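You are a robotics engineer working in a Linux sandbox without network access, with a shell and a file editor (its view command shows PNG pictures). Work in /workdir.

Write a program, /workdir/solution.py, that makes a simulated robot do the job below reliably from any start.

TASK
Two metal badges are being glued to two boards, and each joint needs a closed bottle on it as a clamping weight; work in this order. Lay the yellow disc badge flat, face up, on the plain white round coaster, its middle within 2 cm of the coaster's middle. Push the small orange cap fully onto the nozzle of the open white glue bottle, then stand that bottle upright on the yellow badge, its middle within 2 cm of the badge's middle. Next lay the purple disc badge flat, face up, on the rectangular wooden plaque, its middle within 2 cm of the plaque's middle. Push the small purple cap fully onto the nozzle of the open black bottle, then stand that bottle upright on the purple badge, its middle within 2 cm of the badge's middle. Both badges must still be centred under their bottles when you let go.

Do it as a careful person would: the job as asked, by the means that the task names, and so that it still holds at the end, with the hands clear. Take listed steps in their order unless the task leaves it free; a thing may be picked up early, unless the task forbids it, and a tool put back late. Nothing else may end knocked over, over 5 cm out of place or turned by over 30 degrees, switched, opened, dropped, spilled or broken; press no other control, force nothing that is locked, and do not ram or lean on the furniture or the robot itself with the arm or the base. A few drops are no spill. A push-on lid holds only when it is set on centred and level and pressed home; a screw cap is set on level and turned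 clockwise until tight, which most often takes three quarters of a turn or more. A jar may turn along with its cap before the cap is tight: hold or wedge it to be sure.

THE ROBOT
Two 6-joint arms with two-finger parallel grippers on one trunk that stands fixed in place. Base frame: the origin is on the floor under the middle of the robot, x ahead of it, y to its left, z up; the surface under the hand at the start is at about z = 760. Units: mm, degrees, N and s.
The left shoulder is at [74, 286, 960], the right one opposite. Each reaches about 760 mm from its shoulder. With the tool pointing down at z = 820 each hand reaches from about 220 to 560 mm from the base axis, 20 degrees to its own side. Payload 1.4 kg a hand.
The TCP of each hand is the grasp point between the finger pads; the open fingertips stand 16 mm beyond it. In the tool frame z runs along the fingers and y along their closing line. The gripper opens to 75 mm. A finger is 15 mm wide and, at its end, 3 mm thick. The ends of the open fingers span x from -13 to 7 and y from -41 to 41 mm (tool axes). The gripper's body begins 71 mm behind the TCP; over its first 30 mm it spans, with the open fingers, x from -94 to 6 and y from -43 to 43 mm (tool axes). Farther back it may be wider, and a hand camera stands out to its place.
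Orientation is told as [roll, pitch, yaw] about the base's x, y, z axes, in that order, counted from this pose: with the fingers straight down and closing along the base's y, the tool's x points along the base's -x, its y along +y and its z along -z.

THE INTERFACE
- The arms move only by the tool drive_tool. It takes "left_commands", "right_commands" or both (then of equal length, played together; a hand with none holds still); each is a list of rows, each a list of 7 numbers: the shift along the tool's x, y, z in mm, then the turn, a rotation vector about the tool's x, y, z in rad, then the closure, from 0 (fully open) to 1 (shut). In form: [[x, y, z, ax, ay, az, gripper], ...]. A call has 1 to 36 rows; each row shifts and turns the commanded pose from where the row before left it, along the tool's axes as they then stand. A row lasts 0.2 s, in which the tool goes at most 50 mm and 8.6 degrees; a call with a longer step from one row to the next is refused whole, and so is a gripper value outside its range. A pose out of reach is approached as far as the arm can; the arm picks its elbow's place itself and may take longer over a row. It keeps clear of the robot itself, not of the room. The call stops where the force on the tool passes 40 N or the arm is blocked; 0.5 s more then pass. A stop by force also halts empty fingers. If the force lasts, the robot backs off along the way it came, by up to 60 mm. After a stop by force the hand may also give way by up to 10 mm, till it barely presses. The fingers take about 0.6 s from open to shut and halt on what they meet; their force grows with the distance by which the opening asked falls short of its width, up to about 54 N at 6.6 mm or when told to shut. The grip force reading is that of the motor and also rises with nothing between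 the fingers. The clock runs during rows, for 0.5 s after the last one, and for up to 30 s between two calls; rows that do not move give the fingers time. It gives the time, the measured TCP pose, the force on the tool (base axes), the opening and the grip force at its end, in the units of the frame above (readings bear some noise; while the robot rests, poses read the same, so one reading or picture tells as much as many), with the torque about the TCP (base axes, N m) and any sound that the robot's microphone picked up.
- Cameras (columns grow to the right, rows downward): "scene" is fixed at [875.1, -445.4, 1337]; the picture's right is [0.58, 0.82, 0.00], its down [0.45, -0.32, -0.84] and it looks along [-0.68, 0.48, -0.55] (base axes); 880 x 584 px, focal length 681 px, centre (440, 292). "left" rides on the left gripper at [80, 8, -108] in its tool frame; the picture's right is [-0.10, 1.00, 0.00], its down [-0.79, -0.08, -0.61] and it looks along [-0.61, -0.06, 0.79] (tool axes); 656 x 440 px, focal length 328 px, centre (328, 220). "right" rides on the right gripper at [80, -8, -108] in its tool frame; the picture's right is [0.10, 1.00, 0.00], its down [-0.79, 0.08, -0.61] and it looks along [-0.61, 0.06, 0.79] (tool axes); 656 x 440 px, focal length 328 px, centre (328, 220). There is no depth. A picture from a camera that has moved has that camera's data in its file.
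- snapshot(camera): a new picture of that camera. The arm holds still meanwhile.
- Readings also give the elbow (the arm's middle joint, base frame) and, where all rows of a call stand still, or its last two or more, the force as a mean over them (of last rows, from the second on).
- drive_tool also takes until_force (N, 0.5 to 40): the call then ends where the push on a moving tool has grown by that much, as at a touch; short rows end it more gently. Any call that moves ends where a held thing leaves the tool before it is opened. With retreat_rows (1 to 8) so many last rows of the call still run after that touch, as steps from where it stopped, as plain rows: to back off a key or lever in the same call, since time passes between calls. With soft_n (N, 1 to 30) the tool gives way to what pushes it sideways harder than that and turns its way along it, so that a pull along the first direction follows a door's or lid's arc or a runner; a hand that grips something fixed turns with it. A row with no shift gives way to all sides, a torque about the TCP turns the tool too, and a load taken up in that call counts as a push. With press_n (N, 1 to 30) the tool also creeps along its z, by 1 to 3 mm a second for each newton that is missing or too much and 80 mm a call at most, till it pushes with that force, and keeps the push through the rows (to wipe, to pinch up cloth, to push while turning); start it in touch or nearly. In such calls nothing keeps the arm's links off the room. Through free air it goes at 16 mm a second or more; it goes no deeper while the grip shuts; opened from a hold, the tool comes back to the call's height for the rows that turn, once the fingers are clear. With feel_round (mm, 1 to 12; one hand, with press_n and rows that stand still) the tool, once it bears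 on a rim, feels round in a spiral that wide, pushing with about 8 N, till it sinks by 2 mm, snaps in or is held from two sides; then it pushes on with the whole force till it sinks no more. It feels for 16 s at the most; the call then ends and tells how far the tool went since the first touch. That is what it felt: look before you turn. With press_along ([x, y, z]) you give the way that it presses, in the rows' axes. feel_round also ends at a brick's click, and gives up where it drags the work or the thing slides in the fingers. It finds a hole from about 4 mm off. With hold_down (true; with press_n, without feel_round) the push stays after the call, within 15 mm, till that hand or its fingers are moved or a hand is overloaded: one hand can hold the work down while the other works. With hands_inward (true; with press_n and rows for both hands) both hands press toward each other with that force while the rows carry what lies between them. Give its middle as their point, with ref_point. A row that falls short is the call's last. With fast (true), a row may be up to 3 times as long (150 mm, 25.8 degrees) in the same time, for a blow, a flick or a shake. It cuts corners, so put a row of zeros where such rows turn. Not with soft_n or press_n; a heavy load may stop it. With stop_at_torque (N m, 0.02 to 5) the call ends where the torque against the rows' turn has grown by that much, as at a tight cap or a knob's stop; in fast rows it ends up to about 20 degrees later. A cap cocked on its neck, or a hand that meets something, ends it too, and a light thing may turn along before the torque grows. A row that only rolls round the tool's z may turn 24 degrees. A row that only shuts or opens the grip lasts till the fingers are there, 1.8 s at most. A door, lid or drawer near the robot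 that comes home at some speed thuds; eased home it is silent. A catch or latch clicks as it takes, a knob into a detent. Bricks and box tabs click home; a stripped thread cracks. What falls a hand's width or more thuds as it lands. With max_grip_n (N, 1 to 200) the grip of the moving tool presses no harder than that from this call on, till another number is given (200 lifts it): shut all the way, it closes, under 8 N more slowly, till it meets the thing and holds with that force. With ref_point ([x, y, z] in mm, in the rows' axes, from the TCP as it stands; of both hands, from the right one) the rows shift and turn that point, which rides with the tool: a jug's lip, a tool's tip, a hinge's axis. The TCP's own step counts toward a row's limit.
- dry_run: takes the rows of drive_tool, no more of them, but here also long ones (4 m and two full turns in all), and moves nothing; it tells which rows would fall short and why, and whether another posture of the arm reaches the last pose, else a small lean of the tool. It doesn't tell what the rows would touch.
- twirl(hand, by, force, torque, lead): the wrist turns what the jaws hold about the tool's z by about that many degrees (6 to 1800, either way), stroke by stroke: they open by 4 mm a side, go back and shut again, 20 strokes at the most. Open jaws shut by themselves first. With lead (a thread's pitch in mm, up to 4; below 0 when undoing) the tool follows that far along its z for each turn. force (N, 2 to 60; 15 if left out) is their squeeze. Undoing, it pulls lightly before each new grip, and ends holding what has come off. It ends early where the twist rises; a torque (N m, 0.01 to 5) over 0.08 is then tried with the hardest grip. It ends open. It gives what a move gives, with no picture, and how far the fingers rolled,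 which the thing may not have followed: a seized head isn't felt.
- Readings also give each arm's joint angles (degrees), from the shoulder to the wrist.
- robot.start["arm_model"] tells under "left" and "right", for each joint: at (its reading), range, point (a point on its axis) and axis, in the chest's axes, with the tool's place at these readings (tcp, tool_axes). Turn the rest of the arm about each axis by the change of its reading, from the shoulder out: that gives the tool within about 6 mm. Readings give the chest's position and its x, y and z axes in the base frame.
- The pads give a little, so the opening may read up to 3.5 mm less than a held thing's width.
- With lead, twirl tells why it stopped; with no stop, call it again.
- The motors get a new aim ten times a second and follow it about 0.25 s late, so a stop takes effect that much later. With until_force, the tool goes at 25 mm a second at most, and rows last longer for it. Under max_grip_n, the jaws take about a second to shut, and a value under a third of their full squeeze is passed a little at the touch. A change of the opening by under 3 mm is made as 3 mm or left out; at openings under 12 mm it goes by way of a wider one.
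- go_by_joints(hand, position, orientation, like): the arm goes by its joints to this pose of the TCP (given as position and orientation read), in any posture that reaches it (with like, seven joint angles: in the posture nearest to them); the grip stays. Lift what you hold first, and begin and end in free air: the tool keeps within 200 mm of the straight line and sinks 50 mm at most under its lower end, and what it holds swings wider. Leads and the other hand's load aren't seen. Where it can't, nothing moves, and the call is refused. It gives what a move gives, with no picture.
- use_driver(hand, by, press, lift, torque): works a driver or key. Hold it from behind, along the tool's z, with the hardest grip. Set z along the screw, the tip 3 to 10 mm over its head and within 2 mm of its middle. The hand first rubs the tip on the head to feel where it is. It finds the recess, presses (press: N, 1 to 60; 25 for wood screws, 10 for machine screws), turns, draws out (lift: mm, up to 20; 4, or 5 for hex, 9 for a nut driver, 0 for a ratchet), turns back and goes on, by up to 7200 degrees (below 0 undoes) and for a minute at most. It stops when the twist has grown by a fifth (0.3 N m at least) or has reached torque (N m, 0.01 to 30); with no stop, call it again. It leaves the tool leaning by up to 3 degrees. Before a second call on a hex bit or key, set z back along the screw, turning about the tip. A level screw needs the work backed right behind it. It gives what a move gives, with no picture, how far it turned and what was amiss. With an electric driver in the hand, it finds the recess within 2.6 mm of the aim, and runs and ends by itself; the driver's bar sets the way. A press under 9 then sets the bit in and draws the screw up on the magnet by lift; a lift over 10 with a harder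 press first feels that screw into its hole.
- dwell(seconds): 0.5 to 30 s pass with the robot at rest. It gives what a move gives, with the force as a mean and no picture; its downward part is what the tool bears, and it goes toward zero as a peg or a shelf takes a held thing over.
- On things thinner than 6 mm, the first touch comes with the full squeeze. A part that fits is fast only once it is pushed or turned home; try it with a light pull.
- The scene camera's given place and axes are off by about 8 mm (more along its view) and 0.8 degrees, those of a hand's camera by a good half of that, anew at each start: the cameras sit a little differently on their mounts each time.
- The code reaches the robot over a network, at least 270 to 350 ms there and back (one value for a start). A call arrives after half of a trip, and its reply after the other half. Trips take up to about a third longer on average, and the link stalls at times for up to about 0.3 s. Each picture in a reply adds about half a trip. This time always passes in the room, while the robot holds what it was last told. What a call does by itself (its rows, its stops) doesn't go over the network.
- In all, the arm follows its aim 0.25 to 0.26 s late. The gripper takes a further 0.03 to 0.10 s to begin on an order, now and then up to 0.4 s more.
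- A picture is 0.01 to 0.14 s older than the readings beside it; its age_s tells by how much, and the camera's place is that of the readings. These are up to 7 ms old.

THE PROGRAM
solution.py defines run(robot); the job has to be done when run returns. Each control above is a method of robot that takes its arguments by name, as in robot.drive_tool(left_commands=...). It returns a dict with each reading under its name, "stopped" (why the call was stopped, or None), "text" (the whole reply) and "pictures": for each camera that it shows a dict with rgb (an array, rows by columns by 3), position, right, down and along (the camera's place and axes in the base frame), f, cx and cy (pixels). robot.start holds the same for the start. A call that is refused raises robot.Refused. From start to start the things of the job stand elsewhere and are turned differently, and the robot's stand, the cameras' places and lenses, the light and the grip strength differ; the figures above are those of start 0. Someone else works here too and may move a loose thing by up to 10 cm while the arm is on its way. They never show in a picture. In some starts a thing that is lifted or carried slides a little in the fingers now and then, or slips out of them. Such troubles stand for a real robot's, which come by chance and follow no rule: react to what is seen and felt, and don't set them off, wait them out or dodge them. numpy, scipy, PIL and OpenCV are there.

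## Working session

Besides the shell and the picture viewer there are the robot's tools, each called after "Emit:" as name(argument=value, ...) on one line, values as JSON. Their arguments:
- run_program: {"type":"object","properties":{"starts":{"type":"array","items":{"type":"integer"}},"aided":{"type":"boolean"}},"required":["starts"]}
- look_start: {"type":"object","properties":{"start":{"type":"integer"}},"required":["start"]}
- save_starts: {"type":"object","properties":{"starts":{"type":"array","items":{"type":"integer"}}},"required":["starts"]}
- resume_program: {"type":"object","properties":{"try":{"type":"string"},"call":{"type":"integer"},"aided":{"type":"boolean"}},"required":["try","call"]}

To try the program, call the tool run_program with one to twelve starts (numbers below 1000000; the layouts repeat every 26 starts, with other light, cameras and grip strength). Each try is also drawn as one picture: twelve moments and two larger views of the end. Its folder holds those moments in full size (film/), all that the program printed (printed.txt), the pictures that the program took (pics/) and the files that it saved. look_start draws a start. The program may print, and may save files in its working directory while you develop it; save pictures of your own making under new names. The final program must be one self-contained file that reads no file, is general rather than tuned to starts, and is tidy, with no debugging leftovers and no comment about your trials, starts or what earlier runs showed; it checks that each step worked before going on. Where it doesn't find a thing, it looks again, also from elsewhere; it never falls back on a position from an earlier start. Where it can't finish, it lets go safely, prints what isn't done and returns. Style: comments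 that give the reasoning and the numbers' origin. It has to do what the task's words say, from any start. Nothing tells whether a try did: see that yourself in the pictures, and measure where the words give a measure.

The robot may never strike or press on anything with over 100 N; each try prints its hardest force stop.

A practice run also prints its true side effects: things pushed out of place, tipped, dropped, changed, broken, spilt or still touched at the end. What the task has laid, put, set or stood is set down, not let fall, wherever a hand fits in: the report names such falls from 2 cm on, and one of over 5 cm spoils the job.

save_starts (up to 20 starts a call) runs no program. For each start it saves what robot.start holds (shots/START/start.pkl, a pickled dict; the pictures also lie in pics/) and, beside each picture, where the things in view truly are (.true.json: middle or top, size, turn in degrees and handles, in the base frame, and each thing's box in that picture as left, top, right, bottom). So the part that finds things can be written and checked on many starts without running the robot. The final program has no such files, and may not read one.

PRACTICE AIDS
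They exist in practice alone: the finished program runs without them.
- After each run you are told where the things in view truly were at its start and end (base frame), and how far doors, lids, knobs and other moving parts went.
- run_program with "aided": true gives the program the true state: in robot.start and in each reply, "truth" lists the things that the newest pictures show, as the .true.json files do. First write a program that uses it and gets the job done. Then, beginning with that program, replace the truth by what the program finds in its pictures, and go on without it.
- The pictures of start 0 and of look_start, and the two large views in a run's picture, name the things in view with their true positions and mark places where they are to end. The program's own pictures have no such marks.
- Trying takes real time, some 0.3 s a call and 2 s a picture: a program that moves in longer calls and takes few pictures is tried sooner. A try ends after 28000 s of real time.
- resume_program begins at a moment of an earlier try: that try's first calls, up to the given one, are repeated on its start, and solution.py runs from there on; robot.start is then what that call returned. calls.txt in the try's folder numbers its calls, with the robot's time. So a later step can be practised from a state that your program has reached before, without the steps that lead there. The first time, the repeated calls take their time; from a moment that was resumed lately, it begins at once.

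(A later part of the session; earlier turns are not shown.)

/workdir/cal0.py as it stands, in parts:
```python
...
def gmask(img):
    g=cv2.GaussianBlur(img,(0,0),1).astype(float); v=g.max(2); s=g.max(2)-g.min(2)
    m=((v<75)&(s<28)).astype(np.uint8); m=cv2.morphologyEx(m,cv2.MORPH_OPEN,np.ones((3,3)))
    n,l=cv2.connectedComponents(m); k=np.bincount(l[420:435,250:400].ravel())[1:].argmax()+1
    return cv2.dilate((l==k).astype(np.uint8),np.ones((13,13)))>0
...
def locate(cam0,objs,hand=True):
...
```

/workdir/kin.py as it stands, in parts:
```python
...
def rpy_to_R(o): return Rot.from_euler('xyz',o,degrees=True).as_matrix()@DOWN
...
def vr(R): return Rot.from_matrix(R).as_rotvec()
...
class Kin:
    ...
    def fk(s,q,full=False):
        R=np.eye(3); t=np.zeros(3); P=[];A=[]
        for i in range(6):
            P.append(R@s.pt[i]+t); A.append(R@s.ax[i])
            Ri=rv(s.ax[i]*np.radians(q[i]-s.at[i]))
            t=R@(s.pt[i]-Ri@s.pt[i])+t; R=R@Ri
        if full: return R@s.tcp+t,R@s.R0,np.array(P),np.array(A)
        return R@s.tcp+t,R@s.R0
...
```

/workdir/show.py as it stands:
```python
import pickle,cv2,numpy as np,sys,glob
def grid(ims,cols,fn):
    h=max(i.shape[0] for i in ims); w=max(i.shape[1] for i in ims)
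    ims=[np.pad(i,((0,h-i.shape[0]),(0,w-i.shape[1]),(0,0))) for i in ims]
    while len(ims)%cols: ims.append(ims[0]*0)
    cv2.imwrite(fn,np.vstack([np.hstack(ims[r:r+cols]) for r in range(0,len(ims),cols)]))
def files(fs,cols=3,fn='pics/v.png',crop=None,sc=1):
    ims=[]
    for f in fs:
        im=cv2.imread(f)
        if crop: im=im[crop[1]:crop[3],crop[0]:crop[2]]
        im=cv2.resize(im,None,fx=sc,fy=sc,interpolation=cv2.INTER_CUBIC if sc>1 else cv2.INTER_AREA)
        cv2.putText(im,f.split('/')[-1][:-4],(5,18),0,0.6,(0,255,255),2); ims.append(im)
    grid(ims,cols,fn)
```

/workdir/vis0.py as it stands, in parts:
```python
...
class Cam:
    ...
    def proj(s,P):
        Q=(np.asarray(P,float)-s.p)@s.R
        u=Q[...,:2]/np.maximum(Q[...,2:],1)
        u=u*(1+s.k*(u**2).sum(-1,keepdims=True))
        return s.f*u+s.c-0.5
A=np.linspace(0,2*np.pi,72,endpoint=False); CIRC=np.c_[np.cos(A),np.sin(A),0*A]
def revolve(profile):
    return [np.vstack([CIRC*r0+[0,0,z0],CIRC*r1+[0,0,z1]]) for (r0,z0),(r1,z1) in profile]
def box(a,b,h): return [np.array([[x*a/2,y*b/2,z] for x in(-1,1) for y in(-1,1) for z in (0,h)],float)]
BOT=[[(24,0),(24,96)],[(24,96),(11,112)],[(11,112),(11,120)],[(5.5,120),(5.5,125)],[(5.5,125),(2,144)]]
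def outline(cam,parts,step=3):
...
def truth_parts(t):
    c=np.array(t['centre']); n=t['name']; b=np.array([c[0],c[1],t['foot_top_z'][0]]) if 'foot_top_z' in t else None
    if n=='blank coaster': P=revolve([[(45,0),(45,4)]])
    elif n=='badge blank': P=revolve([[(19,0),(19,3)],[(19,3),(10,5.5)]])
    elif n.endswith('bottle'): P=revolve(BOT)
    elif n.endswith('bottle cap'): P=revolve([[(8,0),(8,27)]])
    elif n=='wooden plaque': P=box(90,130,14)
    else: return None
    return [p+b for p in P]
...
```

View /workdir/pics/v.png

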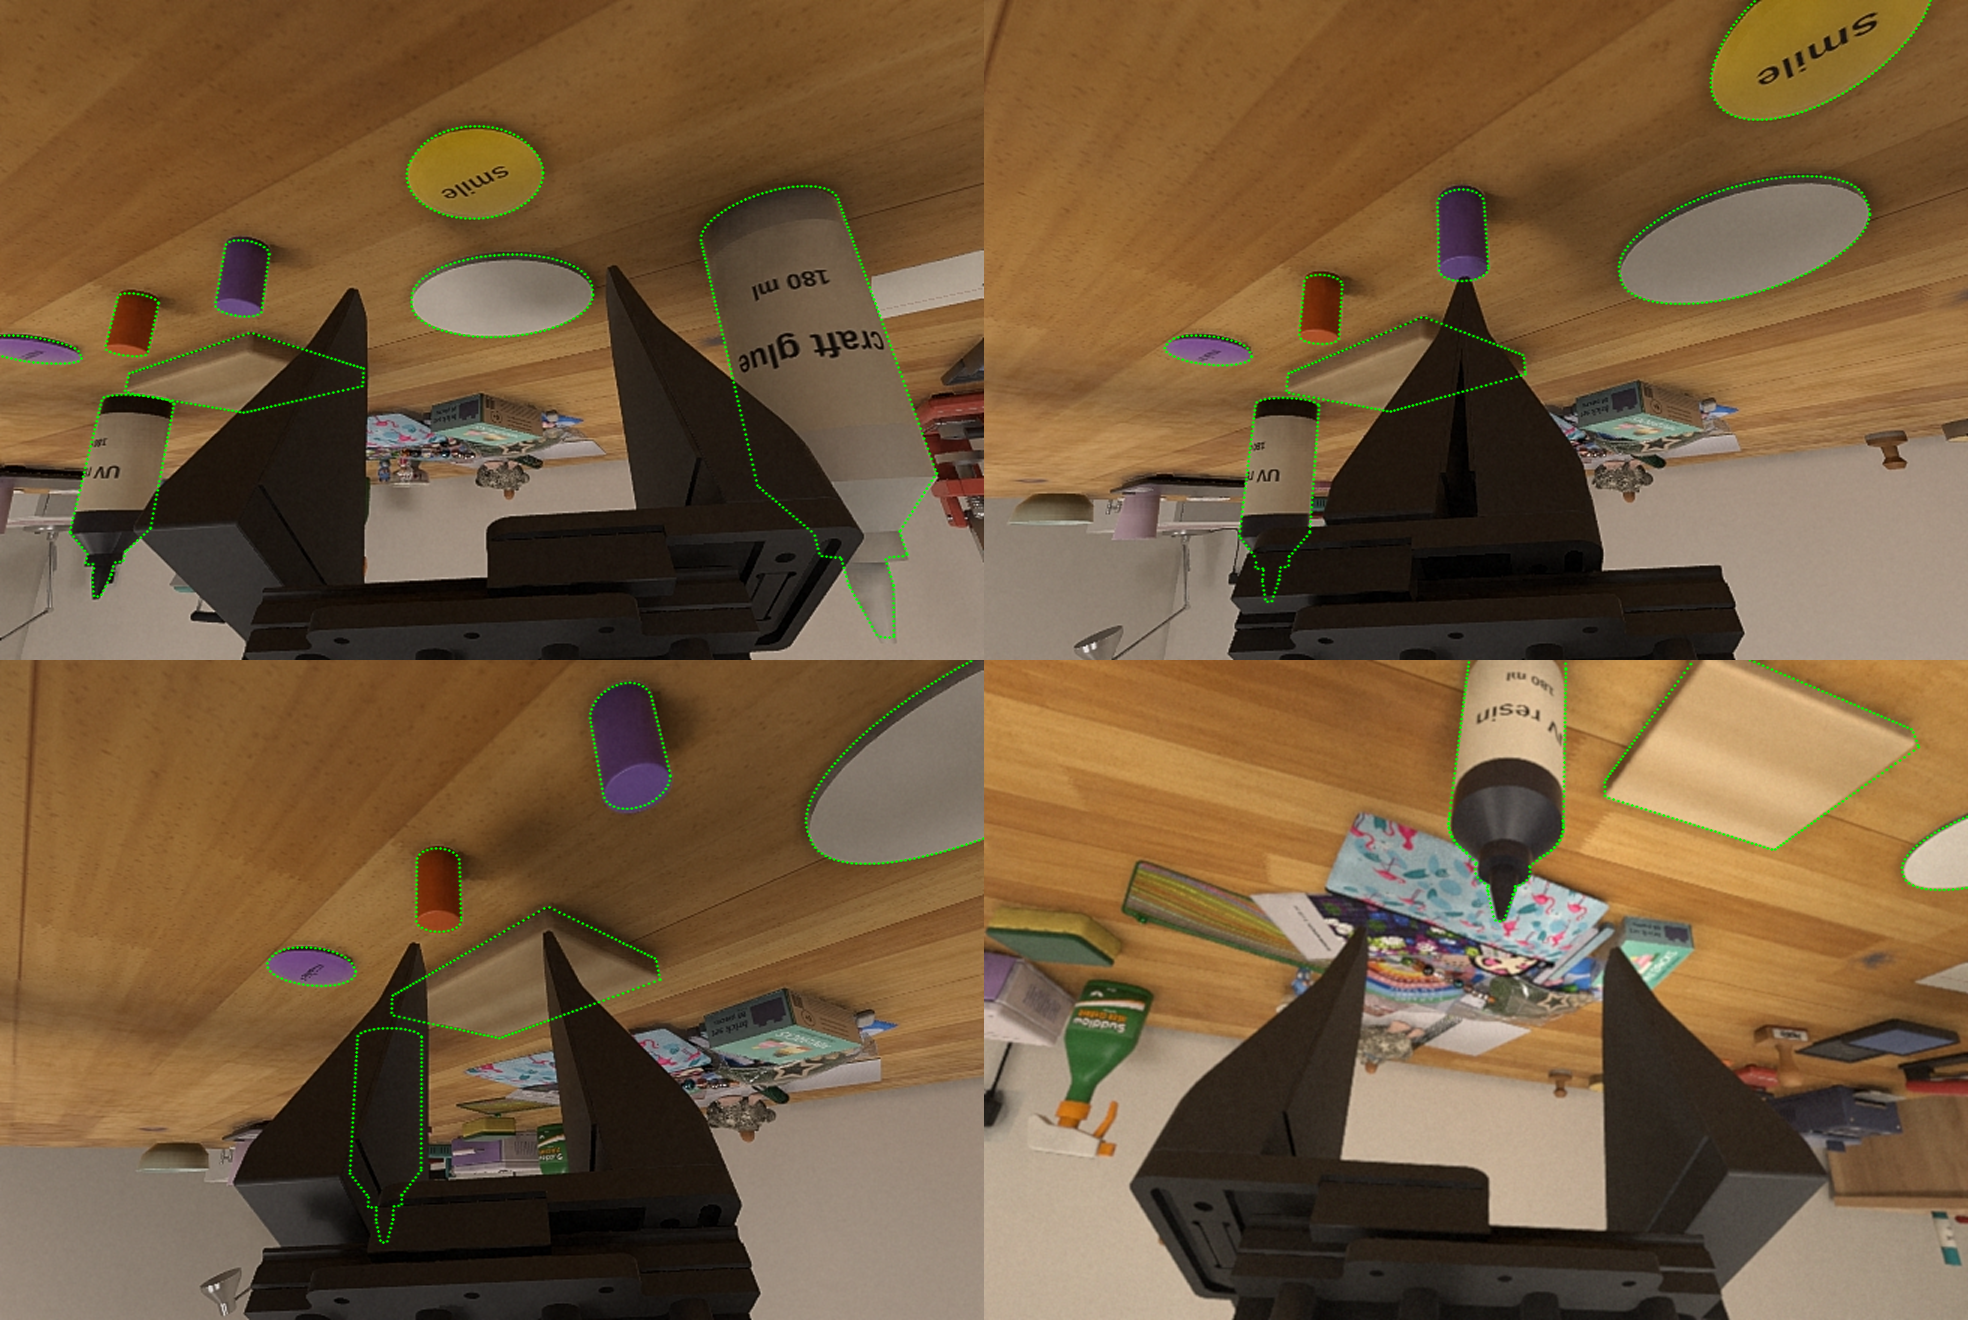

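```bash
cd /workdir; cat > cal3.py <<'E'
from cal0 import *
run=sys.argv[1]
R=pickle.load(open(run+'/cal2.pkl','rb'))
L=pickle.load(open(run+'/log.pkl','rb'))
for h in ('left','right'):
    k=Kin(L[0][2],h); A=[];B=[]
    for i,hh,cam,last,d,c0 in R:
        if hh!=h: continue
        q=np.array(last[h+'_joint angles'])[J]; p,Rt,P,Ax=k.fk(q,True)
        pr=np.array(last[h+'_position']); Rr=rpy_to_R(last[h+'_orientation'])
        print(i,'fk-read',p-pr,np.degrees(vr(Rt@Rr.T)),'cam in tool',Rr.T@(c0.p-pr),np.degrees(vr(Rr.T@c0.R)))
        Jq=np.vstack([np.cross(Ax,c0.p-P).T,Ax.T])
        Jm=np.block([[Rr,np.zeros((3,3))],[np.zeros((3,3)),Rr]])
        com=p-Rt[:,2]*170-Rt[:,0]*44
        tau=np.cross(com-P,[0,0,-1.]); tau=(tau*Ax).sum(1)/300
        A.append(np.hstack([Jq,Jm,Jq*tau])); B.append(d)
    W=np.r_[1,1,1,250,250,250]
    for sag in (1e-6,0.02):
        pri=np.r_[[.03]*6,[3]*3,[.006]*3,[sag]*6]
        M=np.vstack([a*W[:,None] for a in A]+[np.diag(1/pri)]); y=np.r_[np.concatenate([b*W for b in B]),np.zeros(18)]
        x=np.linalg.lstsq(M,y,rcond=None)[0]
        print(h,'dq',np.degrees(x[:6]),'mount',x[6:9],np.degrees(x[9:12]),'sag',np.degrees(x[12:]))
        E=np.array([b-a@x for a,b in zip(A,B)]); E[:,3:]=np.degrees(E[:,3:]); print('rms',np.sqrt((E**2).mean(0)))
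    print(E)
E
python3 cal3.py runs/005_start4
```

```text
0 fk-read [-0.16  0.09 -0.57] [ 0.01  0.05 -0.11] cam in tool [  80.1     8.52 -107.74] [-28.49 -31.37  91.82]
2 fk-read [-0.05  0.47 -0.14] [0.01 0.04 0.07] cam in tool [  80.17    8.14 -107.93] [-28.43 -31.34  91.78]
4 fk-read [-0.08  0.07 -0.13] [ 0.02  0.08 -0.01] cam in tool [  80.22    7.78 -107.84] [-28.47 -31.28  91.86]
6 fk-read [-0.21  0.1   0.18] [-0.06  0.04 -0.11] cam in tool [  80.35    8.34 -107.88] [-28.37 -31.35  91.81]
8 fk-read [-0.19  0.42 -0.11] [ 0.04 -0.01  0.13] cam in tool [  80.28    7.92 -108.32] [-28.55 -31.25  91.78]
10 fk-read [0.01 0.34 0.08] [ 0.02 -0.01  0.08] cam in tool [  80.17    8.13 -108.14] [-28.48 -31.32  91.76]
12 fk-read [0.01 0.84 0.11] [ 0.01 -0.   -0.01] cam in tool [  80.56    8.33 -107.75] [-28.5  -31.42  91.76]
14 fk-read [-0.48  0.39 -0.5 ] [ 0.03  0.1  -0.11] cam in tool [  80.76    8.5  -107.87] [-28.4  -31.36  91.78]
16 fk-read [-0.05  0.13 -0.32] [-0.01 -0.04  0.03] cam in tool [  80.44    8.13 -108.04] [-28.51 -31.38  91.77]
18 fk-read [ 0.02 -0.04 -0.34] [-0.05 -0.02 -0.11] cam in tool [  80.41    8.18 -108.03] [-28.48 -31.43  91.76]
20 fk-read [ 0.22 -0.1   0.16] [-0.06 -0.01 -0.11] cam in tool [  80.27    8.18 -108.09] [-28.4  -31.38  91.78]
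22 fk-read [ 0.01  0.28 -0.24] [-0.   -0.01  0.05] cam in tool [  80.1     7.68 -108.13] [-28.45 -31.38  91.91]
24 fk-read [-0.46  0.46 -0.69] [0.08 0.16 0.03] cam in tool [  79.85    8.65 -108.24] [-28.58 -31.2   91.67]
26 fk-read [-0.04  0.34  0.09] [-0.02  0.01  0.04] cam in tool [  79.66    8.24 -107.99] [-28.49 -31.41  91.77]
28 fk-read [-0.41  0.01 -0.13] [ 0.03  0.   -0.05] cam in tool [  80.13    8.09 -108.13] [-28.48 -31.35  91.78]
30 fk-read [0.11 0.4  0.32] [0.03 0.   0.05] cam in tool [  79.67    8.1  -108.36] [-28.44 -31.38  91.81]
32 fk-read [0.21 0.08 0.12] [-0.01  0.01 -0.08] cam in tool [  79.05    8.74 -107.67] [-28.44 -31.39  91.8 ]
left dq [-0.88 -1.12  1.43 -0.79 -1.05 -0.76] mount [ 4.25 -0.05  0.15] [-0.17 -0.33  0.04] sag [ 0.  0.  0.  0.  0. -0.]
rms [1.79 1.12 0.96 0.45 0.32 0.2 ]
left dq [-0.9  -2.37  0.96 -0.85 -1.17 -0.78] mount [ 4.28 -0.05  0.58] [-0.28 -0.36  0.04] sag [-0.    1.23  0.52  2.03  0.   -0.  ]
rms [1.52 1.13 1.05 0.43 0.3  0.2 ]
[[ 1.69 -1.13  1.36  0.21  0.2   0.2 ]
 [-1.35 -1.37  0.12  0.15 -0.05  0.25]
 [-0.66 -2.68 -0.43  0.43 -0.32  0.4 ]
 [-0.1  -1.89 -0.19  0.17 -0.21  0.04]
 [ 1.04 -0.14  0.33  0.11  0.28 -0.23]
 [ 1.17 -0.12  0.51  0.14  0.25 -0.19]
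 [ 1.39 -0.68 -0.45  0.13 -0.41  0.3 ]
 [ 0.47  1.45 -2.06  0.14 -0.27 -0.14]
 [ 1.29  1.09 -0.34  0.43  0.1  -0.11]
 [ 1.37  0.81 -0.36  0.45  0.05 -0.07]
 [ 1.43  0.91 -0.24  0.45  0.08 -0.07]
 [ 1.96 -0.05  1.71  0.89  0.4   0.01]
 [-3.3  -1.11 -2.3  -0.18 -0.52 -0.09]
 [-2.58  0.15  0.13 -0.5  -0.4  -0.12]
 [-1.39  1.   -1.46 -0.61 -0.46 -0.28]
 [-0.87  0.37  0.48 -0.57 -0.29 -0.15]
 [-0.32 -0.09  0.99 -0.62 -0.23 -0.18]]
0 fk-read [-0.19  0.16 -0.35] [-0.03 -0.02 -0.  ] cam in tool [  79.36   -7.56 -107.56] [-30.58 -27.76  81.14]
34 fk-read [-0.23 -0.03 -0.67] [-0.09  0.08  0.02] cam in tool [  79.63   -7.81 -107.17] [-30.53 -27.66  81.07]
36 fk-read [0.15 0.32 0.  ] [ 0.03 -0.1   0.07] cam in tool [  79.51   -7.62 -107.2 ] [-30.63 -27.75  81.09]
38 fk-read [-0.52  0.38 -0.45] [0.   0.11 0.05] cam in tool [  79.53   -8.1  -107.37] [-30.51 -27.71  81.1 ]
40 fk-read [ 0.02  0.01 -0.15] [ 0.01  0.01 -0.12] cam in tool [  79.25   -7.66 -107.52] [-30.57 -27.77  81.15]
42 fk-read [-0.31  0.29 -0.06] [0.01 0.01 0.08] cam in tool [  79.37   -7.8  -107.58] [-30.63 -27.71  81.1 ]
44 fk-read [-0.14  0.02 -0.6 ] [-0.02  0.05  0.04] cam in tool [  79.08   -7.91 -107.18] [-30.66 -27.78  81.03]
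46 fk-read [0.07 0.37 0.16] [ 0.1   0.01 -0.03] cam in tool [  79.68   -8.23 -107.26] [-30.57 -27.78  81.12]
48 fk-read [ 0.15 -0.17  0.18] [-0.04 -0.06 -0.07] cam in tool [  79.33   -8.18 -107.58] [-30.48 -27.73  81.07]
52 fk-read [ 0.25 -0.08 -0.26] [-0.03 -0.   -0.04] cam in tool [  79.75   -8.4  -107.27] [-30.56 -27.69  81.1 ]
54 fk-read [0.03 0.43 0.04] [ 0.07 -0.    0.06] cam in tool [  79.79   -8.9  -107.41] [-30.64 -27.76  81.08]
right dq [ 0.83  0.9   0.04 -0.27  3.23  0.74] mount [ 6.53 -6.03 -9.49] [-1.03  0.43  0.21] sag [-0. -0. -0. -0. -0. -0.]
rms [2.6  1.67 2.61 0.46 0.73 0.31]
right dq [ 0.92  1.53  0.73 -0.11  3.5   0.84] mount [  6.87  -6.2  -10.26] [-1.27  0.37  0.22] sag [ 0.   -0.4  -0.81 -2.46 -0.11 -0.  ]
rms [2.55 1.58 2.44 0.43 0.72 0.32]
[[ 2.92  0.86  2.3  -0.79  0.73 -0.16]
 [ 0.31  1.48  1.47 -0.23  0.41  0.19]
 [-3.64  2.52 -3.24 -0.11 -0.83  0.27]
 [-1.51  3.89 -2.38  0.21 -0.5  -0.25]
 [-2.3   1.14 -3.46  0.1  -1.01  0.7 ]
 [-2.54 -0.51 -3.2   0.11 -1.31  0.61]
 [ 1.44  0.25  1.62 -0.21  0.32 -0.08]
 [ 3.53  0.79 -0.07 -0.01  0.72  0.07]
 [ 3.27  0.72  3.19 -0.64  0.82 -0.05]
 [ 2.32 -0.42  1.91 -0.63  0.2  -0.18]
 [ 2.2  -0.39  1.82 -0.63  0.14 -0.16]]
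```

```bash
cd /workdir; cat > cal4.py <<'E'
from cal0 import *
run=sys.argv[1]
R=pickle.load(open(run+'/cal2.pkl','rb'))
L=pickle.load(open(run+'/log.pkl','rb'))
for h in ('left','right'):
    k=Kin(L[0][2],h); A=[];B=[]
    for i,hh,cam,last,d,c0 in R:
        if hh!=h: continue
        q=np.array(last[h+'_joint angles'])[J]; p,Rt,P,Ax=k.fk(q,True)
        Jq=np.vstack([np.cross(Ax,c0.p-P).T,Ax.T])
        dt=d[:3]+np.cross(d[3:],p-c0.p)
        print('%2d'%i,'q',np.round(q),'tcp err',np.round(dt,1),'in tool',np.round(Rt.T@dt,1),'rot tool',np.round(np.degrees(Rt.T@d[3:]),1),'dq',np.round(np.degrees(np.linalg.solve(Jq,d)),1))
E
python3 cal4.py runs/005_start4
```

```text
 0 q [28. 11. 85. 84. 90. 28.] tcp err [-3.7  2.5  0.8] in tool [ 3.7  2.5 -0.9] rot tool [ 0.8 -0.1 -0.3] dq [-0.5 -1.5  1.6 -0.6 -0.7 -0.2]
 2 q [ 29.  -0. 100.  60.  92.   4.] tcp err [-6.1  4.6 -1.8] in tool [ 7.7  1.7 -0.8] rot tool [ 0.4 -0.7 -0.2] dq [-0.4 -2.4  2.9 -1.3 -0.5 -0.2]
 4 q [31. 12. 87. 81. 90.  6.] tcp err [-4.2  3.2 -1. ] in tool [5.2 1.1 1. ] rot tool [ 0.4 -0.9 -0.5] dq [-0.3 -2.1  2.6 -1.5 -0.3  0.1]
 6 q [ 25.  11. 110.  49.  90.   0.] tcp err [-4.9  3.6 -1. ] in tool [ 6.1  1.2 -0.1] rot tool [ 0.5 -1.  -0.1] dq [-0.5 -2.   2.7 -1.6 -0.6 -0.4]
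 8 q [ 25.  -1. 137.  14.  90.   0.] tcp err [-4.8  4.8 -1.6] in tool [ 6.3  2.3 -1.8] rot tool [ 0.6 -0.7  0.2] dq [-0.8 -1.6  2.3 -1.3 -1.  -0.9]
10 q [ 23.  10. 138.   1.  89.  -1.] tcp err [-4.3  4.9 -0.3] in tool [ 5.3  2.7 -2.8] rot tool [ 0.5 -0.7  0.2] dq [-0.8 -1.4  2.1 -1.4 -0.9 -0.9]
12 q [ 23.  31. 105.  44.  90.  -2.] tcp err [-2.3  5.1  0.2] in tool [ 4.2  3.6 -0.2] rot tool [ 0.6 -1.2 -0.4] dq [-0.9 -1.8  2.6 -2.  -0.6 -0.5]
14 q [ 37.   5. 131.  14.  91.   2.] tcp err [-3.6  7.9 -3. ] in tool [ 8.   4.4 -1.1] rot tool [ 0.3 -0.9  0.3] dq [-0.9 -1.8  3.2 -2.3 -0.7 -1.1]
16 q [ 39.  17. 130.   4.  92.   4.] tcp err [-2.5  8.1 -1.5] in tool [ 6.6  5.2 -2.1] rot tool [ 0.3 -0.4  0.3] dq [-1.  -1.2  2.3 -1.6 -0.7 -1.1]
18 q [ 39.  17. 130.   4.  92.   3.] tcp err [-2.3  8.  -1.5] in tool [ 6.4  5.2 -2. ] rot tool [ 0.2 -0.4  0.3] dq [-0.9 -1.2  2.3 -1.6 -0.6 -1.1]
20 q [ 39.  17. 130.   4.  92.   3.] tcp err [-2.3  8.1 -1.4] in tool [ 6.4  5.3 -2. ] rot tool [ 0.2 -0.4  0.2] dq [-0.9 -1.2  2.3 -1.5 -0.7 -1.1]
22 q [ 45.  22. 119.   8.  91.   2.] tcp err [-0.9  8.8 -1.5] in tool [ 6.5  5.9 -2. ] rot tool [0.1 0.4 0.2] dq [-0.9 -0.8  1.5 -0.4 -0.6 -1. ]
24 q [ 19. -11. 123.  39.  95.   9.] tcp err [-9.2  2.6 -3.8] in tool [10.1  1.1 -1.3] rot tool [ 0.6 -1.3  0. ] dq [-0.1 -3.2  3.9 -2.  -0.5 -0.2]
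26 q [  6.  -3. 118.  36.  90.   0.] tcp err [-9.2  3.  -1.3] in tool [ 8.9  2.1 -3.6] rot tool [ 0.9 -1.2 -0.1] dq [-0.9 -3.1  3.6 -1.7 -1.4 -0.7]
28 q [  6.  -3. 131.  22.  90.   0.] tcp err [-8.   3.1 -2.1] in tool [ 8.2  2.4 -2.3] rot tool [ 1.1 -1.4 -0. ] dq [-1.1 -2.7  3.5 -2.3 -1.6 -1. ]
30 q [  6.   0. 114.  35.  90.   0.] tcp err [-7.7  3.4 -1.2] in tool [ 7.5  2.7 -3. ] rot tool [ 1.  -1.  -0.1] dq [-1.  -2.5  3.2 -1.7 -1.5 -0.8]
32 q [  6.   8. 110.  33.  90.   0.] tcp err [-7.2  3.2 -0.8] in tool [ 6.9  2.6 -3. ] rot tool [ 1.1 -0.9 -0.1] dq [-1.  -2.2  3.  -1.7 -1.5 -0.7]
 0 q [42. 14. 81. 85. 90. 42.] tcp err [-1.8 -7.7  3.6] in tool [ 1.8 -7.7 -3.6] rot tool [ 2.8 -0.5  0.3] dq [ 0.4  0.1 -1.1  2.5  2.4  0.7]
34 q [ 30.  -0. 100.  60.  92.   4.] tcp err [-4.1 -9.5  1.9] in tool [ 6.6 -6.9 -4.3] rot tool [ 1.9  1.4 -0. ] dq [-0.2 -0.3 -0.3  2.2  1.8 -0.1]
36 q [ 14.  -4. 118.  37.  91.   1.] tcp err [-10.8  -7.3  -2.2] in tool [11.6 -4.7 -4.1] rot tool [ 1.9  0.3 -0.1] dq [ 0.2 -2.3  2.6  0.1  2.   0.1]
38 q [ 14.  -1. 129.  22.  90.   0.] tcp err [-10.1  -7.   -2.2] in tool [11.  -4.6 -3.8] rot tool [1.8 0.6 0.5] dq [ 0.1 -1.8  2.1  0.3  1.8  0.6]
40 q [ 12.   4. 110.  36.  90.  -0.] tcp err [-9.8 -7.1 -2.6] in tool [10.9 -4.7 -3.4] rot tool [ 1.5  0.1 -0.4] dq [-0.  -2.2  2.9 -0.6  1.5 -0.4]
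42 q [ 13.  10. 106.  34.  90.  -0.] tcp err [-10.   -8.6  -1.9] in tool [11.1 -6.1 -4.1] rot tool [ 1.6 -0.2 -0.4] dq [-0.2 -2.6  3.6 -1.3  1.5 -0.5]
44 q [ 35.  12.  93.  46.  78. -22.] tcp err [  2.3 -13.3  -1.7] in tool [ 9.8 -8.8 -3.6] rot tool [1.2 2.6 0.5] dq [-1.   0.5 -1.   2.7  1.6 -0.8]
46 q [ 38.  22.  88.  36.  68. -29.] tcp err [  6.6 -12.   -6.6] in tool [11.7 -9.6 -1.2] rot tool [0.4 2.7 0.9] dq [-1.2  1.5 -1.8  3.1  1.  -1.1]
48 q [ 39.  35.  84.  24.  63. -31.] tcp err [  6.6 -12.   -6.6] in tool [12.1 -8.7 -2.7] rot tool [0.4 3.3 1.1] dq [-0.9  1.6 -2.7  4.5  1.5 -1. ]
52 q [ 48.  35.  97.  12.  62. -32.] tcp err [  7.7 -13.5  -8. ] in tool [15.2 -7.9 -3.8] rot tool [0.8 3.3 0.9] dq [-1.   0.8 -1.2  3.5  1.8 -1.3]
54 q [ 48.  35.  97.  12.  62. -32.] tcp err [  7.6 -13.5  -8. ] in tool [15.2 -7.7 -3.7] rot tool [0.8 3.3 0.9] dq [-1.   0.8 -1.1  3.4  1.8 -1.3]
```

```bash
cd /workdir; python3 - <<'E'
import re
s=open('vis0.py').read()
s=s.replace("BOT=[[(24,0),(24,96)],[(24,96),(11,112)],[(11,112),(11,120)],[(5.5,120),(5.5,125)],[(5.5,125),(2,144)]]","BOT=[[(24.2,0),(24.2,98)],[(24.2,98),(11.2,113)],[(11.2,113),(11.2,120)],[(5.6,120),(5.6,128)],[(5.6,128),(2,142.5)]]")
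s=s.replace("P=revolve([[(19,0),(19,3)],[(19,3),(10,5.5)]])","P=[np.vstack(revolve([[(20,0),(21.7,3)],[(12,5.3),(5,6)]]))]")
s=s.replace("revolve([[(8,0),(8,27)]])","revolve([[(7.9,0),(7.9,26)]])").replace("P=box(90,130,14)","P=[np.vstack(box(89,129,12)+box(83,123,14))]")
open('vis0.py','w').write(s)
E
cat > colors.py <<'E'
from cal0 import *
import json,os
rows=[];cams={}
def alltruth(i):
    th={}
    for c in ['scene','left','right']:
        for t in json.load(open(f'shots/{i}/pics/000_{c}.true.json'))['things']:
            if truth_parts(t): th[(t['name'],tuple(t['centre']))]=t
    T=list(th.values()); b=sorted([t for t in T if t['name']=='badge blank'],key=lambda t:t['centre'][1])
    for t in T: t['key']={'blank coaster':'coaster','glue bottle':'white bottle','resin bottle':'black bottle','wooden plaque':'plaque','glue bottle cap':'orange cap','resin bottle cap':'purple cap'}.get(t['name'])
    b[0]['key']='purple badge'; b[-1]['key']='yellow badge'
    return T
if __name__=='__main__':
  for i in sorted(map(int,os.listdir('shots'))):
    s=pickle.load(open(f'shots/{i}/start.pkl','rb')); T=alltruth(i); objs=[truth_parts(t) for t in T]
    for h,pic in s['pictures'].items():
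        try: d,c,e=locate(Cam(pic),objs,h!='scene')
        except Exception as ex: print(i,h,ex); continue
        cams[i,h]=(c,d,np.median(np.abs(e['res'])),len(e['res']))
        print(i,h,d[:3],np.degrees(d[3:]),'%.2f'%cams[i,h][2],len(e['res']))
  pickle.dump(cams,open('cams.pkl','wb'))
E
time python3 colors.py | awk 'NR<=70'
```

```text
0 scene [ 2.   -7.18 -3.79] [-0.05  0.04  0.37] 0.33 534
0 right [ 0.86  3.51 -3.26] [ 0.12 -0.04 -3.75] 0.21 397
0 left [-4.37 -1.38 -6.19] [ 0.59 -0.82 -1.84] 0.30 410
1 scene [-2.2   5.16 -6.27] [-0.12 -0.37 -0.25] 0.31 437
1 right [-0.68 -3.64 -6.34] [-1.49 -1.62  0.58] 0.25 193
1 left [-30.52 -38.05  31.07] [ 4.44 -1.38  6.12] 0.51 126
2 scene [ 6.27 -2.28  2.87] [-0.39  0.16  0.17] 0.24 500
2 right [-4.78  3.29 -2.3 ] [-1.14 -1.89  1.29] 0.20 337
2 left [ 0.14  1.04 -9.14] [-0.58 -1.58  2.32] 0.28 387
3 scene [-4.61 11.16 -4.63] [-0.96 -0.13  0.12] 0.27 448
3 right [ 9.22 -0.4  -7.72] [-4.32  1.53 -1.75] 0.28 416
3 left [-5.08 -1.28 -1.22] [ 0.88 -1.77 -0.23] 0.26 419
4 scene [ 1.98 -1.01 -1.21] [-0.34  0.22 -0.21] 0.25 564
4 right [-2.46 -3.46  2.9 ] [-2.61 -0.45 -0.25] 0.24 397
4 left [-4.24  4.34  0.22] [-0.93 -0.19  0.26] 0.24 404
5 scene [4.44 4.13 1.29] [ 0.11 -0.81  0.19] 0.28 392
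5 right [ 1.7  -7.75 -1.95] [-0.11  0.23  2.64] 0.25 440
5 left [-15.9   -4.09  -7.97] [-4.68 -3.    2.72] 0.26 435
6 scene [0.39 2.57 7.2 ] [ 0.58 -0.04 -0.22] 0.21 428
6 right [-0.27  3.74 -4.99] [-0.3  -2.47 -1.47] 0.29 350
6 left [ 6.96 -0.23  3.28] [2.14 3.38 2.29] 0.32 336
7 scene [-8.05  4.84 -7.92] [-0.15 -0.08 -0.18] 0.24 421
7 right [0.03 6.12 3.6 ] [-0.43  0.94 -3.44] 0.27 365
7 left [ 6.03  0.94 -7.45] [ 0.94  0.18 -1.78] 0.24 380
8 scene [ 9.3 -3.9 11.5] [-0.07  0.2  -0.34] 0.24 489
8 right [ 4.64 -4.03  2.39] [-2.09  1.24  2.  ] 0.33 471
8 left [17.08 11.14 -3.39] [ 0.89  2.4  -3.58] 0.41 408
9 scene [-4.22  5.25 -0.61] [ 0.06  0.19 -0.61] 0.24 445
9 right [16.44 -0.29 -4.18] [ 0.13  3.46 -3.68] 0.24 367
9 left [-0.43 -5.34 -8.17] [-1.5  -0.82  3.08] 0.19 406
10 scene [-14.33   0.42  -5.55] [ 0.03 -0.36 -0.53] 0.23 483
10 right [ 3.24  2.7  -3.61] [0.91 0.32 0.52] 0.21 426
10 left [-14.24  -5.98  -4.91] [-2.99 -2.52  1.31] 0.21 541
11 scene [-1.61  1.68 -5.29] [-0.13  0.58  0.06] 0.27 529
11 right [ 6.57 -0.35 -4.57] [-3.16  1.84  0.97] 0.25 381
11 left [9.96 5.88 4.87] [ 0.75  3.92 -0.19] 0.33 397
12 scene [ -3.31  -3.85 -11.78] [-0.18 -0.26  0.21] 0.27 471
12 right [ 5.85  2.73 -4.73] [-0.88  0.2  -1.21] 0.20 223
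12 left [-30.99 -22.99  45.  ] [ 4.59  1.83 -0.61] 0.52 136
13 scene [ -2.6    5.53 -18.71] [ 0.45 -0.46  0.07] 0.29 527
13 right [ 4.05  3.13 -3.72] [-0.97  1.7   0.56] 0.25 351
13 left [-4.61 -1.53  1.88] [ 0.72 -1.7   2.95] 0.27 160
14 scene [ 0.23 -3.21 -2.5 ] [ 0.19 -0.11 -0.48] 0.29 442
14 right [-0.63  7.51 -4.89] [-0.59  0.2  -2.08] 0.27 370
14 left [-4.31  2.97 -6.88] [ 1.61 -2.47 -4.47] 0.27 364
15 scene [-2.05 -6.67 -7.99] [-0.77  1.15 -0.55] 0.27 489
15 right [-7.17  8.07 -3.18] [ 0.16 -2.77 -1.22] 0.24 402
15 left [-2.66 -6.48 -5.01] [-0.27 -1.39  0.15] 0.27 372
16 scene [-7.45 -6.01  1.73] [-0.87  0.32  0.67] 0.22 447
16 right [3.98 5.35 3.9 ] [-1.96 -0.04  0.1 ] 0.25 340
16 left [-6.3  -0.02 -2.75] [ 1.68 -1.06  2.1 ] 0.40 353
17 scene [ 0.97  0.8  -2.1 ] [0.36 0.16 0.45] 0.34 450
17 right [-25.72   6.6  -10.27] [-2.17  2.6  -1.92] 0.90 356
17 left [  4.21  -0.04 -12.73] [-0.6  -2.46  2.9 ] 0.31 142
18 scene [-2.22  0.91 -0.37] [ 0.36 -1.    0.76] 0.29 546
18 right [ 1.05 -1.48  2.6 ] [-0.82 -0.27  1.78] 0.27 359
18 left [-8.4   0.28 -3.66] [-2.04 -0.96  1.65] 0.23 429
19 scene [2.01 3.17 6.06] [-0.3  -0.25 -0.46] 0.42 450
19 right [-0.46  5.51 -6.89] [-2.03 -2.7   1.06] 0.23 303
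19 left [-2.52  5.25 -9.01] [-1.36 -1.38 -1.33] 0.24 154
20 scene [10.26 -4.73 -4.15] [-0.6  -0.48 -0.21] 0.32 559
20 right [ 5.91  0.83 -4.19] [ 0.56  0.63 -1.1 ] 0.21 369
20 left [3.8  5.92 5.65] [0.72 3.1  0.81] 0.24 400
21 scene [ 0.58 -0.09 -2.27] [-0.88  0.19  0.27] 0.27 453
21 right [-3.05  4.18  3.33] [-2.44 -0.89 -1.2 ] 0.22 350
21 left [-6.81 -5.62 -4.22] [-1.86 -2.68  2.03] 0.35 366
22 scene [-4.11  0.2  -4.86] [-0.02 -0.04  0.  ] 0.30 512
22 right [-27.32   3.56 -39.02] [ 2.81 -4.41 -1.31] 0.31 183
22 left [ 4.12  5.95 -2.89] [-0.51  1.26 -2.82] 0.30 412
23 scene [-10.09  -6.44  -1.04] [-0.05  0.22 -0.02] 0.32 499
real	0m42.284s
user	0m40.834s
sys	0m1.459s
```

```bash
cd /workdir; cat > colors2.py <<'E'
from colors import *
cams=pickle.load(open('cams.pkl','rb'))
S={}
for (i,h),(c,d,mad,n) in cams.items():
    if mad>0.36 or n<300: continue
    T=alltruth(i); img=cv2.GaussianBlur(c.img,(0,0),0.7)
    mask=gmask(c.img) if h!='scene' else np.zeros(img.shape[:2],bool)
    def samp(P):
        u=np.round(c.proj(P)).astype(int); ok=(u[:,0]>=0)&(u[:,1]>=0)&(u[:,0]<img.shape[1])&(u[:,1]<img.shape[0]); u=u[ok]; u=u[~mask[u[:,1],u[:,0]]]
        x=np.log(img[u[:,1],u[:,0]].astype(float)+6); return np.c_[x[:,1],x[:,0]-x[:,1],x[:,1]-x[:,2]]
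    pl=[t for t in T if t['key']=='plaque'][0]['centre']; rng=np.random.default_rng(0)
    tb=samp(np.c_[pl[0]+rng.uniform(-170,100,1500),pl[1]+rng.uniform(-250,450,1500),np.full(1500,760)]); tb=tb[tb[:,2]>0.25]; ref=np.median(tb,0)
    S.setdefault('ref',[]).append(ref[None]); S.setdefault('table',[]).append(tb-ref)
    for t in T:
        b=np.array([*t['centre'][:2],760]); v=c.p-b; v[2]=0; v/=np.linalg.norm(v); sd=np.array([-v[1],v[0],0]); k=t['key']
        def side(r,z0,z1,n=30):
            a=rng.uniform(-.7,.7,n); return b+r*(np.cos(a)[:,None]*v+np.sin(a)[:,None]*sd)+np.outer(rng.uniform(z0,z1,n),[0,0,1])
        def top(r,z,n=30): a=rng.uniform(0,7,n); return b+np.c_[r*np.sqrt(rng.random(n))[:,None]*np.c_[np.cos(a),np.sin(a)],np.full(n,z)]
        P={}
        if 'badge' in k: P[k]=top(18,5)
        if k=='coaster': P[k]=top(40,4)
        if k=='plaque': P[k]=top(42,14)
        if 'cap' in k: P[k+' top']=top(5,26); P[k+' side']=side(8,6,20)
        if 'bottle' in k: P[k+' foot']=side(24,2,9); P[k+' label']=side(24,20,75); P[k+' upper']=side(24,86,95); P[k+' cone']=side(17,104,106)
        for kk,p in P.items():
            x=samp(p)
            if len(x)>10: S.setdefault(kk+(' S' if h=='scene' else ' H'),[]).append(x-ref)
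for k in sorted(S):
    m=np.array([np.median(x,0) for x in S[k]]); a=np.vstack(S[k])
    print('%-22s'%k,len(m),'median',np.median(m,0),'pic 5-95',np.percentile(m,3,0),np.percentile(m,97,0),' px 10-90',np.percentile(a,10,0),np.percentile(a,90,0))
E
python3 colors2.py
```

```text
black bottle cone H    31 median [-0.97 -0.26 -0.58] pic 5-95 [-1.14 -0.28 -0.61] [-0.74 -0.22 -0.52]  px 10-90 [-1.12 -0.29 -0.61] [-0.51 -0.22 -0.55]
black bottle cone S    43 median [-0.98 -0.22 -0.5 ] pic 5-95 [-1.12 -0.26 -0.59] [-0.62 -0.19 -0.44]  px 10-90 [-1.1  -0.26 -0.58] [-0.66 -0.19 -0.44]
black bottle foot H    57 median [-1.38  0.03  0.01] pic 5-95 [-1.63 -0.   -0.11] [-0.78  0.08  0.12]  px 10-90 [-1.64 -0.01 -0.13] [-0.75  0.09  0.19]
black bottle foot S    38 median [-1.34  0.06  0.05] pic 5-95 [-1.75  0.01 -0.05] [-0.67  0.12  0.19]  px 10-90 [-1.73  0.   -0.08] [-0.72  0.13  0.24]
black bottle label H   54 median [ 0.14 -0.17 -0.35] pic 5-95 [-0.03 -0.19 -0.38] [ 0.26 -0.13 -0.3 ]  px 10-90 [-0.07 -0.19 -0.39] [ 0.29 -0.12 -0.3 ]
black bottle label S   43 median [ 0.06 -0.13 -0.26] pic 5-95 [-0.07 -0.17 -0.35] [ 0.29 -0.11 -0.21]  px 10-90 [-0.05 -0.16 -0.34] [ 0.25 -0.11 -0.21]
black bottle upper H   32 median [-1.17 -0.08 -0.36] pic 5-95 [-1.22 -0.11 -0.44] [-1.06 -0.06 -0.32]  px 10-90 [-1.24 -0.12 -0.46] [-1.03 -0.05 -0.3 ]
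black bottle upper S   43 median [-1.17 -0.03 -0.25] pic 5-95 [-1.3  -0.09 -0.39] [-0.71  0.02 -0.13]  px 10-90 [-1.29 -0.09 -0.37] [-0.87  0.02 -0.13]
coaster H              66 median [ 0.48 -0.26 -0.51] pic 5-95 [ 0.38 -0.27 -0.52] [ 0.53 -0.25 -0.5 ]  px 10-90 [ 0.39 -0.27 -0.52] [ 0.53 -0.25 -0.5 ]
coaster S              43 median [ 0.47 -0.25 -0.46] pic 5-95 [ 0.38 -0.26 -0.51] [ 0.55 -0.23 -0.41]  px 10-90 [ 0.37 -0.26 -0.51] [ 0.55 -0.23 -0.41]
orange cap side H      66 median [-0.64  0.49  0.44] pic 5-95 [-0.91  0.44  0.33] [-0.45  0.52  0.55]  px 10-90 [-0.9   0.44  0.33] [-0.47  0.52  0.55]
orange cap side S      43 median [-0.94  0.55  0.64] pic 5-95 [-1.13  0.5   0.48] [-0.71  0.61  0.81]  px 10-90 [-1.11  0.51  0.49] [-0.71  0.6   0.81]
orange cap top H       63 median [-0.19  0.43  0.22] pic 5-95 [-0.34  0.4   0.15] [-0.13  0.45  0.3 ]  px 10-90 [-0.3   0.41  0.17] [-0.14  0.44  0.29]
orange cap top S       43 median [-0.16  0.36 -0.02] pic 5-95 [-0.46  0.16 -0.24] [0.13 0.45 0.31]  px 10-90 [-0.34  0.26 -0.16] [0.   0.44 0.26]
plaque H               61 median [ 0.2  -0.14 -0.28] pic 5-95 [ 0.08 -0.15 -0.3 ] [ 0.32 -0.11 -0.25]  px 10-90 [ 0.1  -0.16 -0.31] [ 0.31 -0.11 -0.24]
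plaque S               43 median [ 0.15 -0.12 -0.22] pic 5-95 [ 0.04 -0.14 -0.3 ] [ 0.3  -0.08 -0.15]  px 10-90 [ 0.05 -0.15 -0.29] [ 0.28 -0.09 -0.16]
purple badge H         68 median [-0.24  0.1  -1.14] pic 5-95 [-0.36  0.07 -1.18] [-0.19  0.11 -1.1 ]  px 10-90 [-0.37  0.06 -1.18] [-0.19  0.12 -1.09]
purple badge S         43 median [-0.3   0.1  -1.03] pic 5-95 [-0.58  0.04 -1.19] [-0.13  0.14 -0.95]  px 10-90 [-0.47 -0.1  -1.18] [ 0.08  0.14 -0.78]
purple cap side H      68 median [-0.64  0.06 -1.04] pic 5-95 [-0.82  0.04 -1.09] [-0.53  0.09 -0.89]  px 10-90 [-0.8   0.04 -1.08] [-0.53  0.09 -0.88]
purple cap side S      43 median [-0.91  0.14 -0.83] pic 5-95 [-1.06  0.08 -1.03] [-0.69  0.19 -0.72]  px 10-90 [-1.07  0.09 -1.01] [-0.71  0.17 -0.73]
purple cap top H       68 median [-0.22 -0.01 -1.15] pic 5-95 [-0.31 -0.02 -1.17] [-0.16  0.01 -1.12]  px 10-90 [-0.28 -0.02 -1.17] [-0.18  0.   -1.12]
purple cap top S       43 median [-0.18 -0.03 -1.02] pic 5-95 [-0.32 -0.14 -1.15] [ 0.14  0.   -0.79]  px 10-90 [-0.27 -0.09 -1.14] [-0.01  0.   -0.85]
ref                    111 median [4.79 0.32 0.58] pic 5-95 [4.56 0.26 0.48] [5.   0.37 0.67]  px 10-90 [4.64 0.27 0.51] [4.93 0.35 0.64]
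table                  111 median [0. 0. 0.] pic 5-95 [0. 0. 0.] [0. 0. 0.]  px 10-90 [-0.25 -0.11 -0.23] [0.19 0.06 0.07]
white bottle cone H    43 median [ 0.27 -0.25 -0.49] pic 5-95 [ 0.01 -0.28 -0.52] [ 0.54 -0.22 -0.44]  px 10-90 [ 0.04 -0.27 -0.52] [ 0.49 -0.21 -0.44]
white bottle cone S    43 median [ 0.06 -0.21 -0.39] pic 5-95 [-0.07 -0.26 -0.5 ] [ 0.37 -0.18 -0.33]  px 10-90 [-0.03 -0.25 -0.49] [ 0.3  -0.18 -0.34]
white bottle foot H    59 median [-0.39 -0.14 -0.36] pic 5-95 [-0.66 -0.16 -0.39] [-0.12 -0.1  -0.3 ]  px 10-90 [-0.64 -0.17 -0.41] [-0.16 -0.08 -0.28]
white bottle foot S    34 median [-0.55 -0.08 -0.25] pic 5-95 [-0.7  -0.15 -0.37] [-0.32 -0.02 -0.15]  px 10-90 [-0.69 -0.14 -0.36] [-0.32 -0.04 -0.16]
white bottle label H   49 median [ 0.16 -0.18 -0.36] pic 5-95 [-0.03 -0.2  -0.4 ] [ 0.35 -0.13 -0.31]  px 10-90 [-0.07 -0.2  -0.39] [ 0.32 -0.14 -0.31]
white bottle label S   38 median [ 0.03 -0.13 -0.25] pic 5-95 [-0.21 -0.17 -0.35] [ 0.21 -0.06 -0.18]  px 10-90 [-0.17 -0.16 -0.33] [ 0.15 -0.08 -0.2 ]
white bottle upper H   44 median [ 0.16 -0.19 -0.42] pic 5-95 [ 0.   -0.23 -0.47] [ 0.37 -0.15 -0.37]  px 10-90 [ 0.03 -0.22 -0.46] [ 0.33 -0.16 -0.37]
white bottle upper S   40 median [ 0.03 -0.15 -0.32] pic 5-95 [-0.17 -0.18 -0.41] [ 0.15 -0.09 -0.26]  px 10-90 [-0.13 -0.18 -0.4 ] [ 0.14 -0.1  -0.26]
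yellow badge H         68 median [ 0.27 -0.09  0.73] pic 5-95 [ 0.21 -0.11  0.62] [ 0.35 -0.08  0.86]  px 10-90 [ 0.07 -0.11  0.54] [ 0.34 -0.08  0.9 ]
yellow badge S         43 median [ 0.25 -0.09  0.56] pic 5-95 [ 0.2 -0.1  0.3] [ 0.32 -0.07  0.76]  px 10-90 [ 0.1  -0.14 -0.03] [ 0.41 -0.07  0.85]
```

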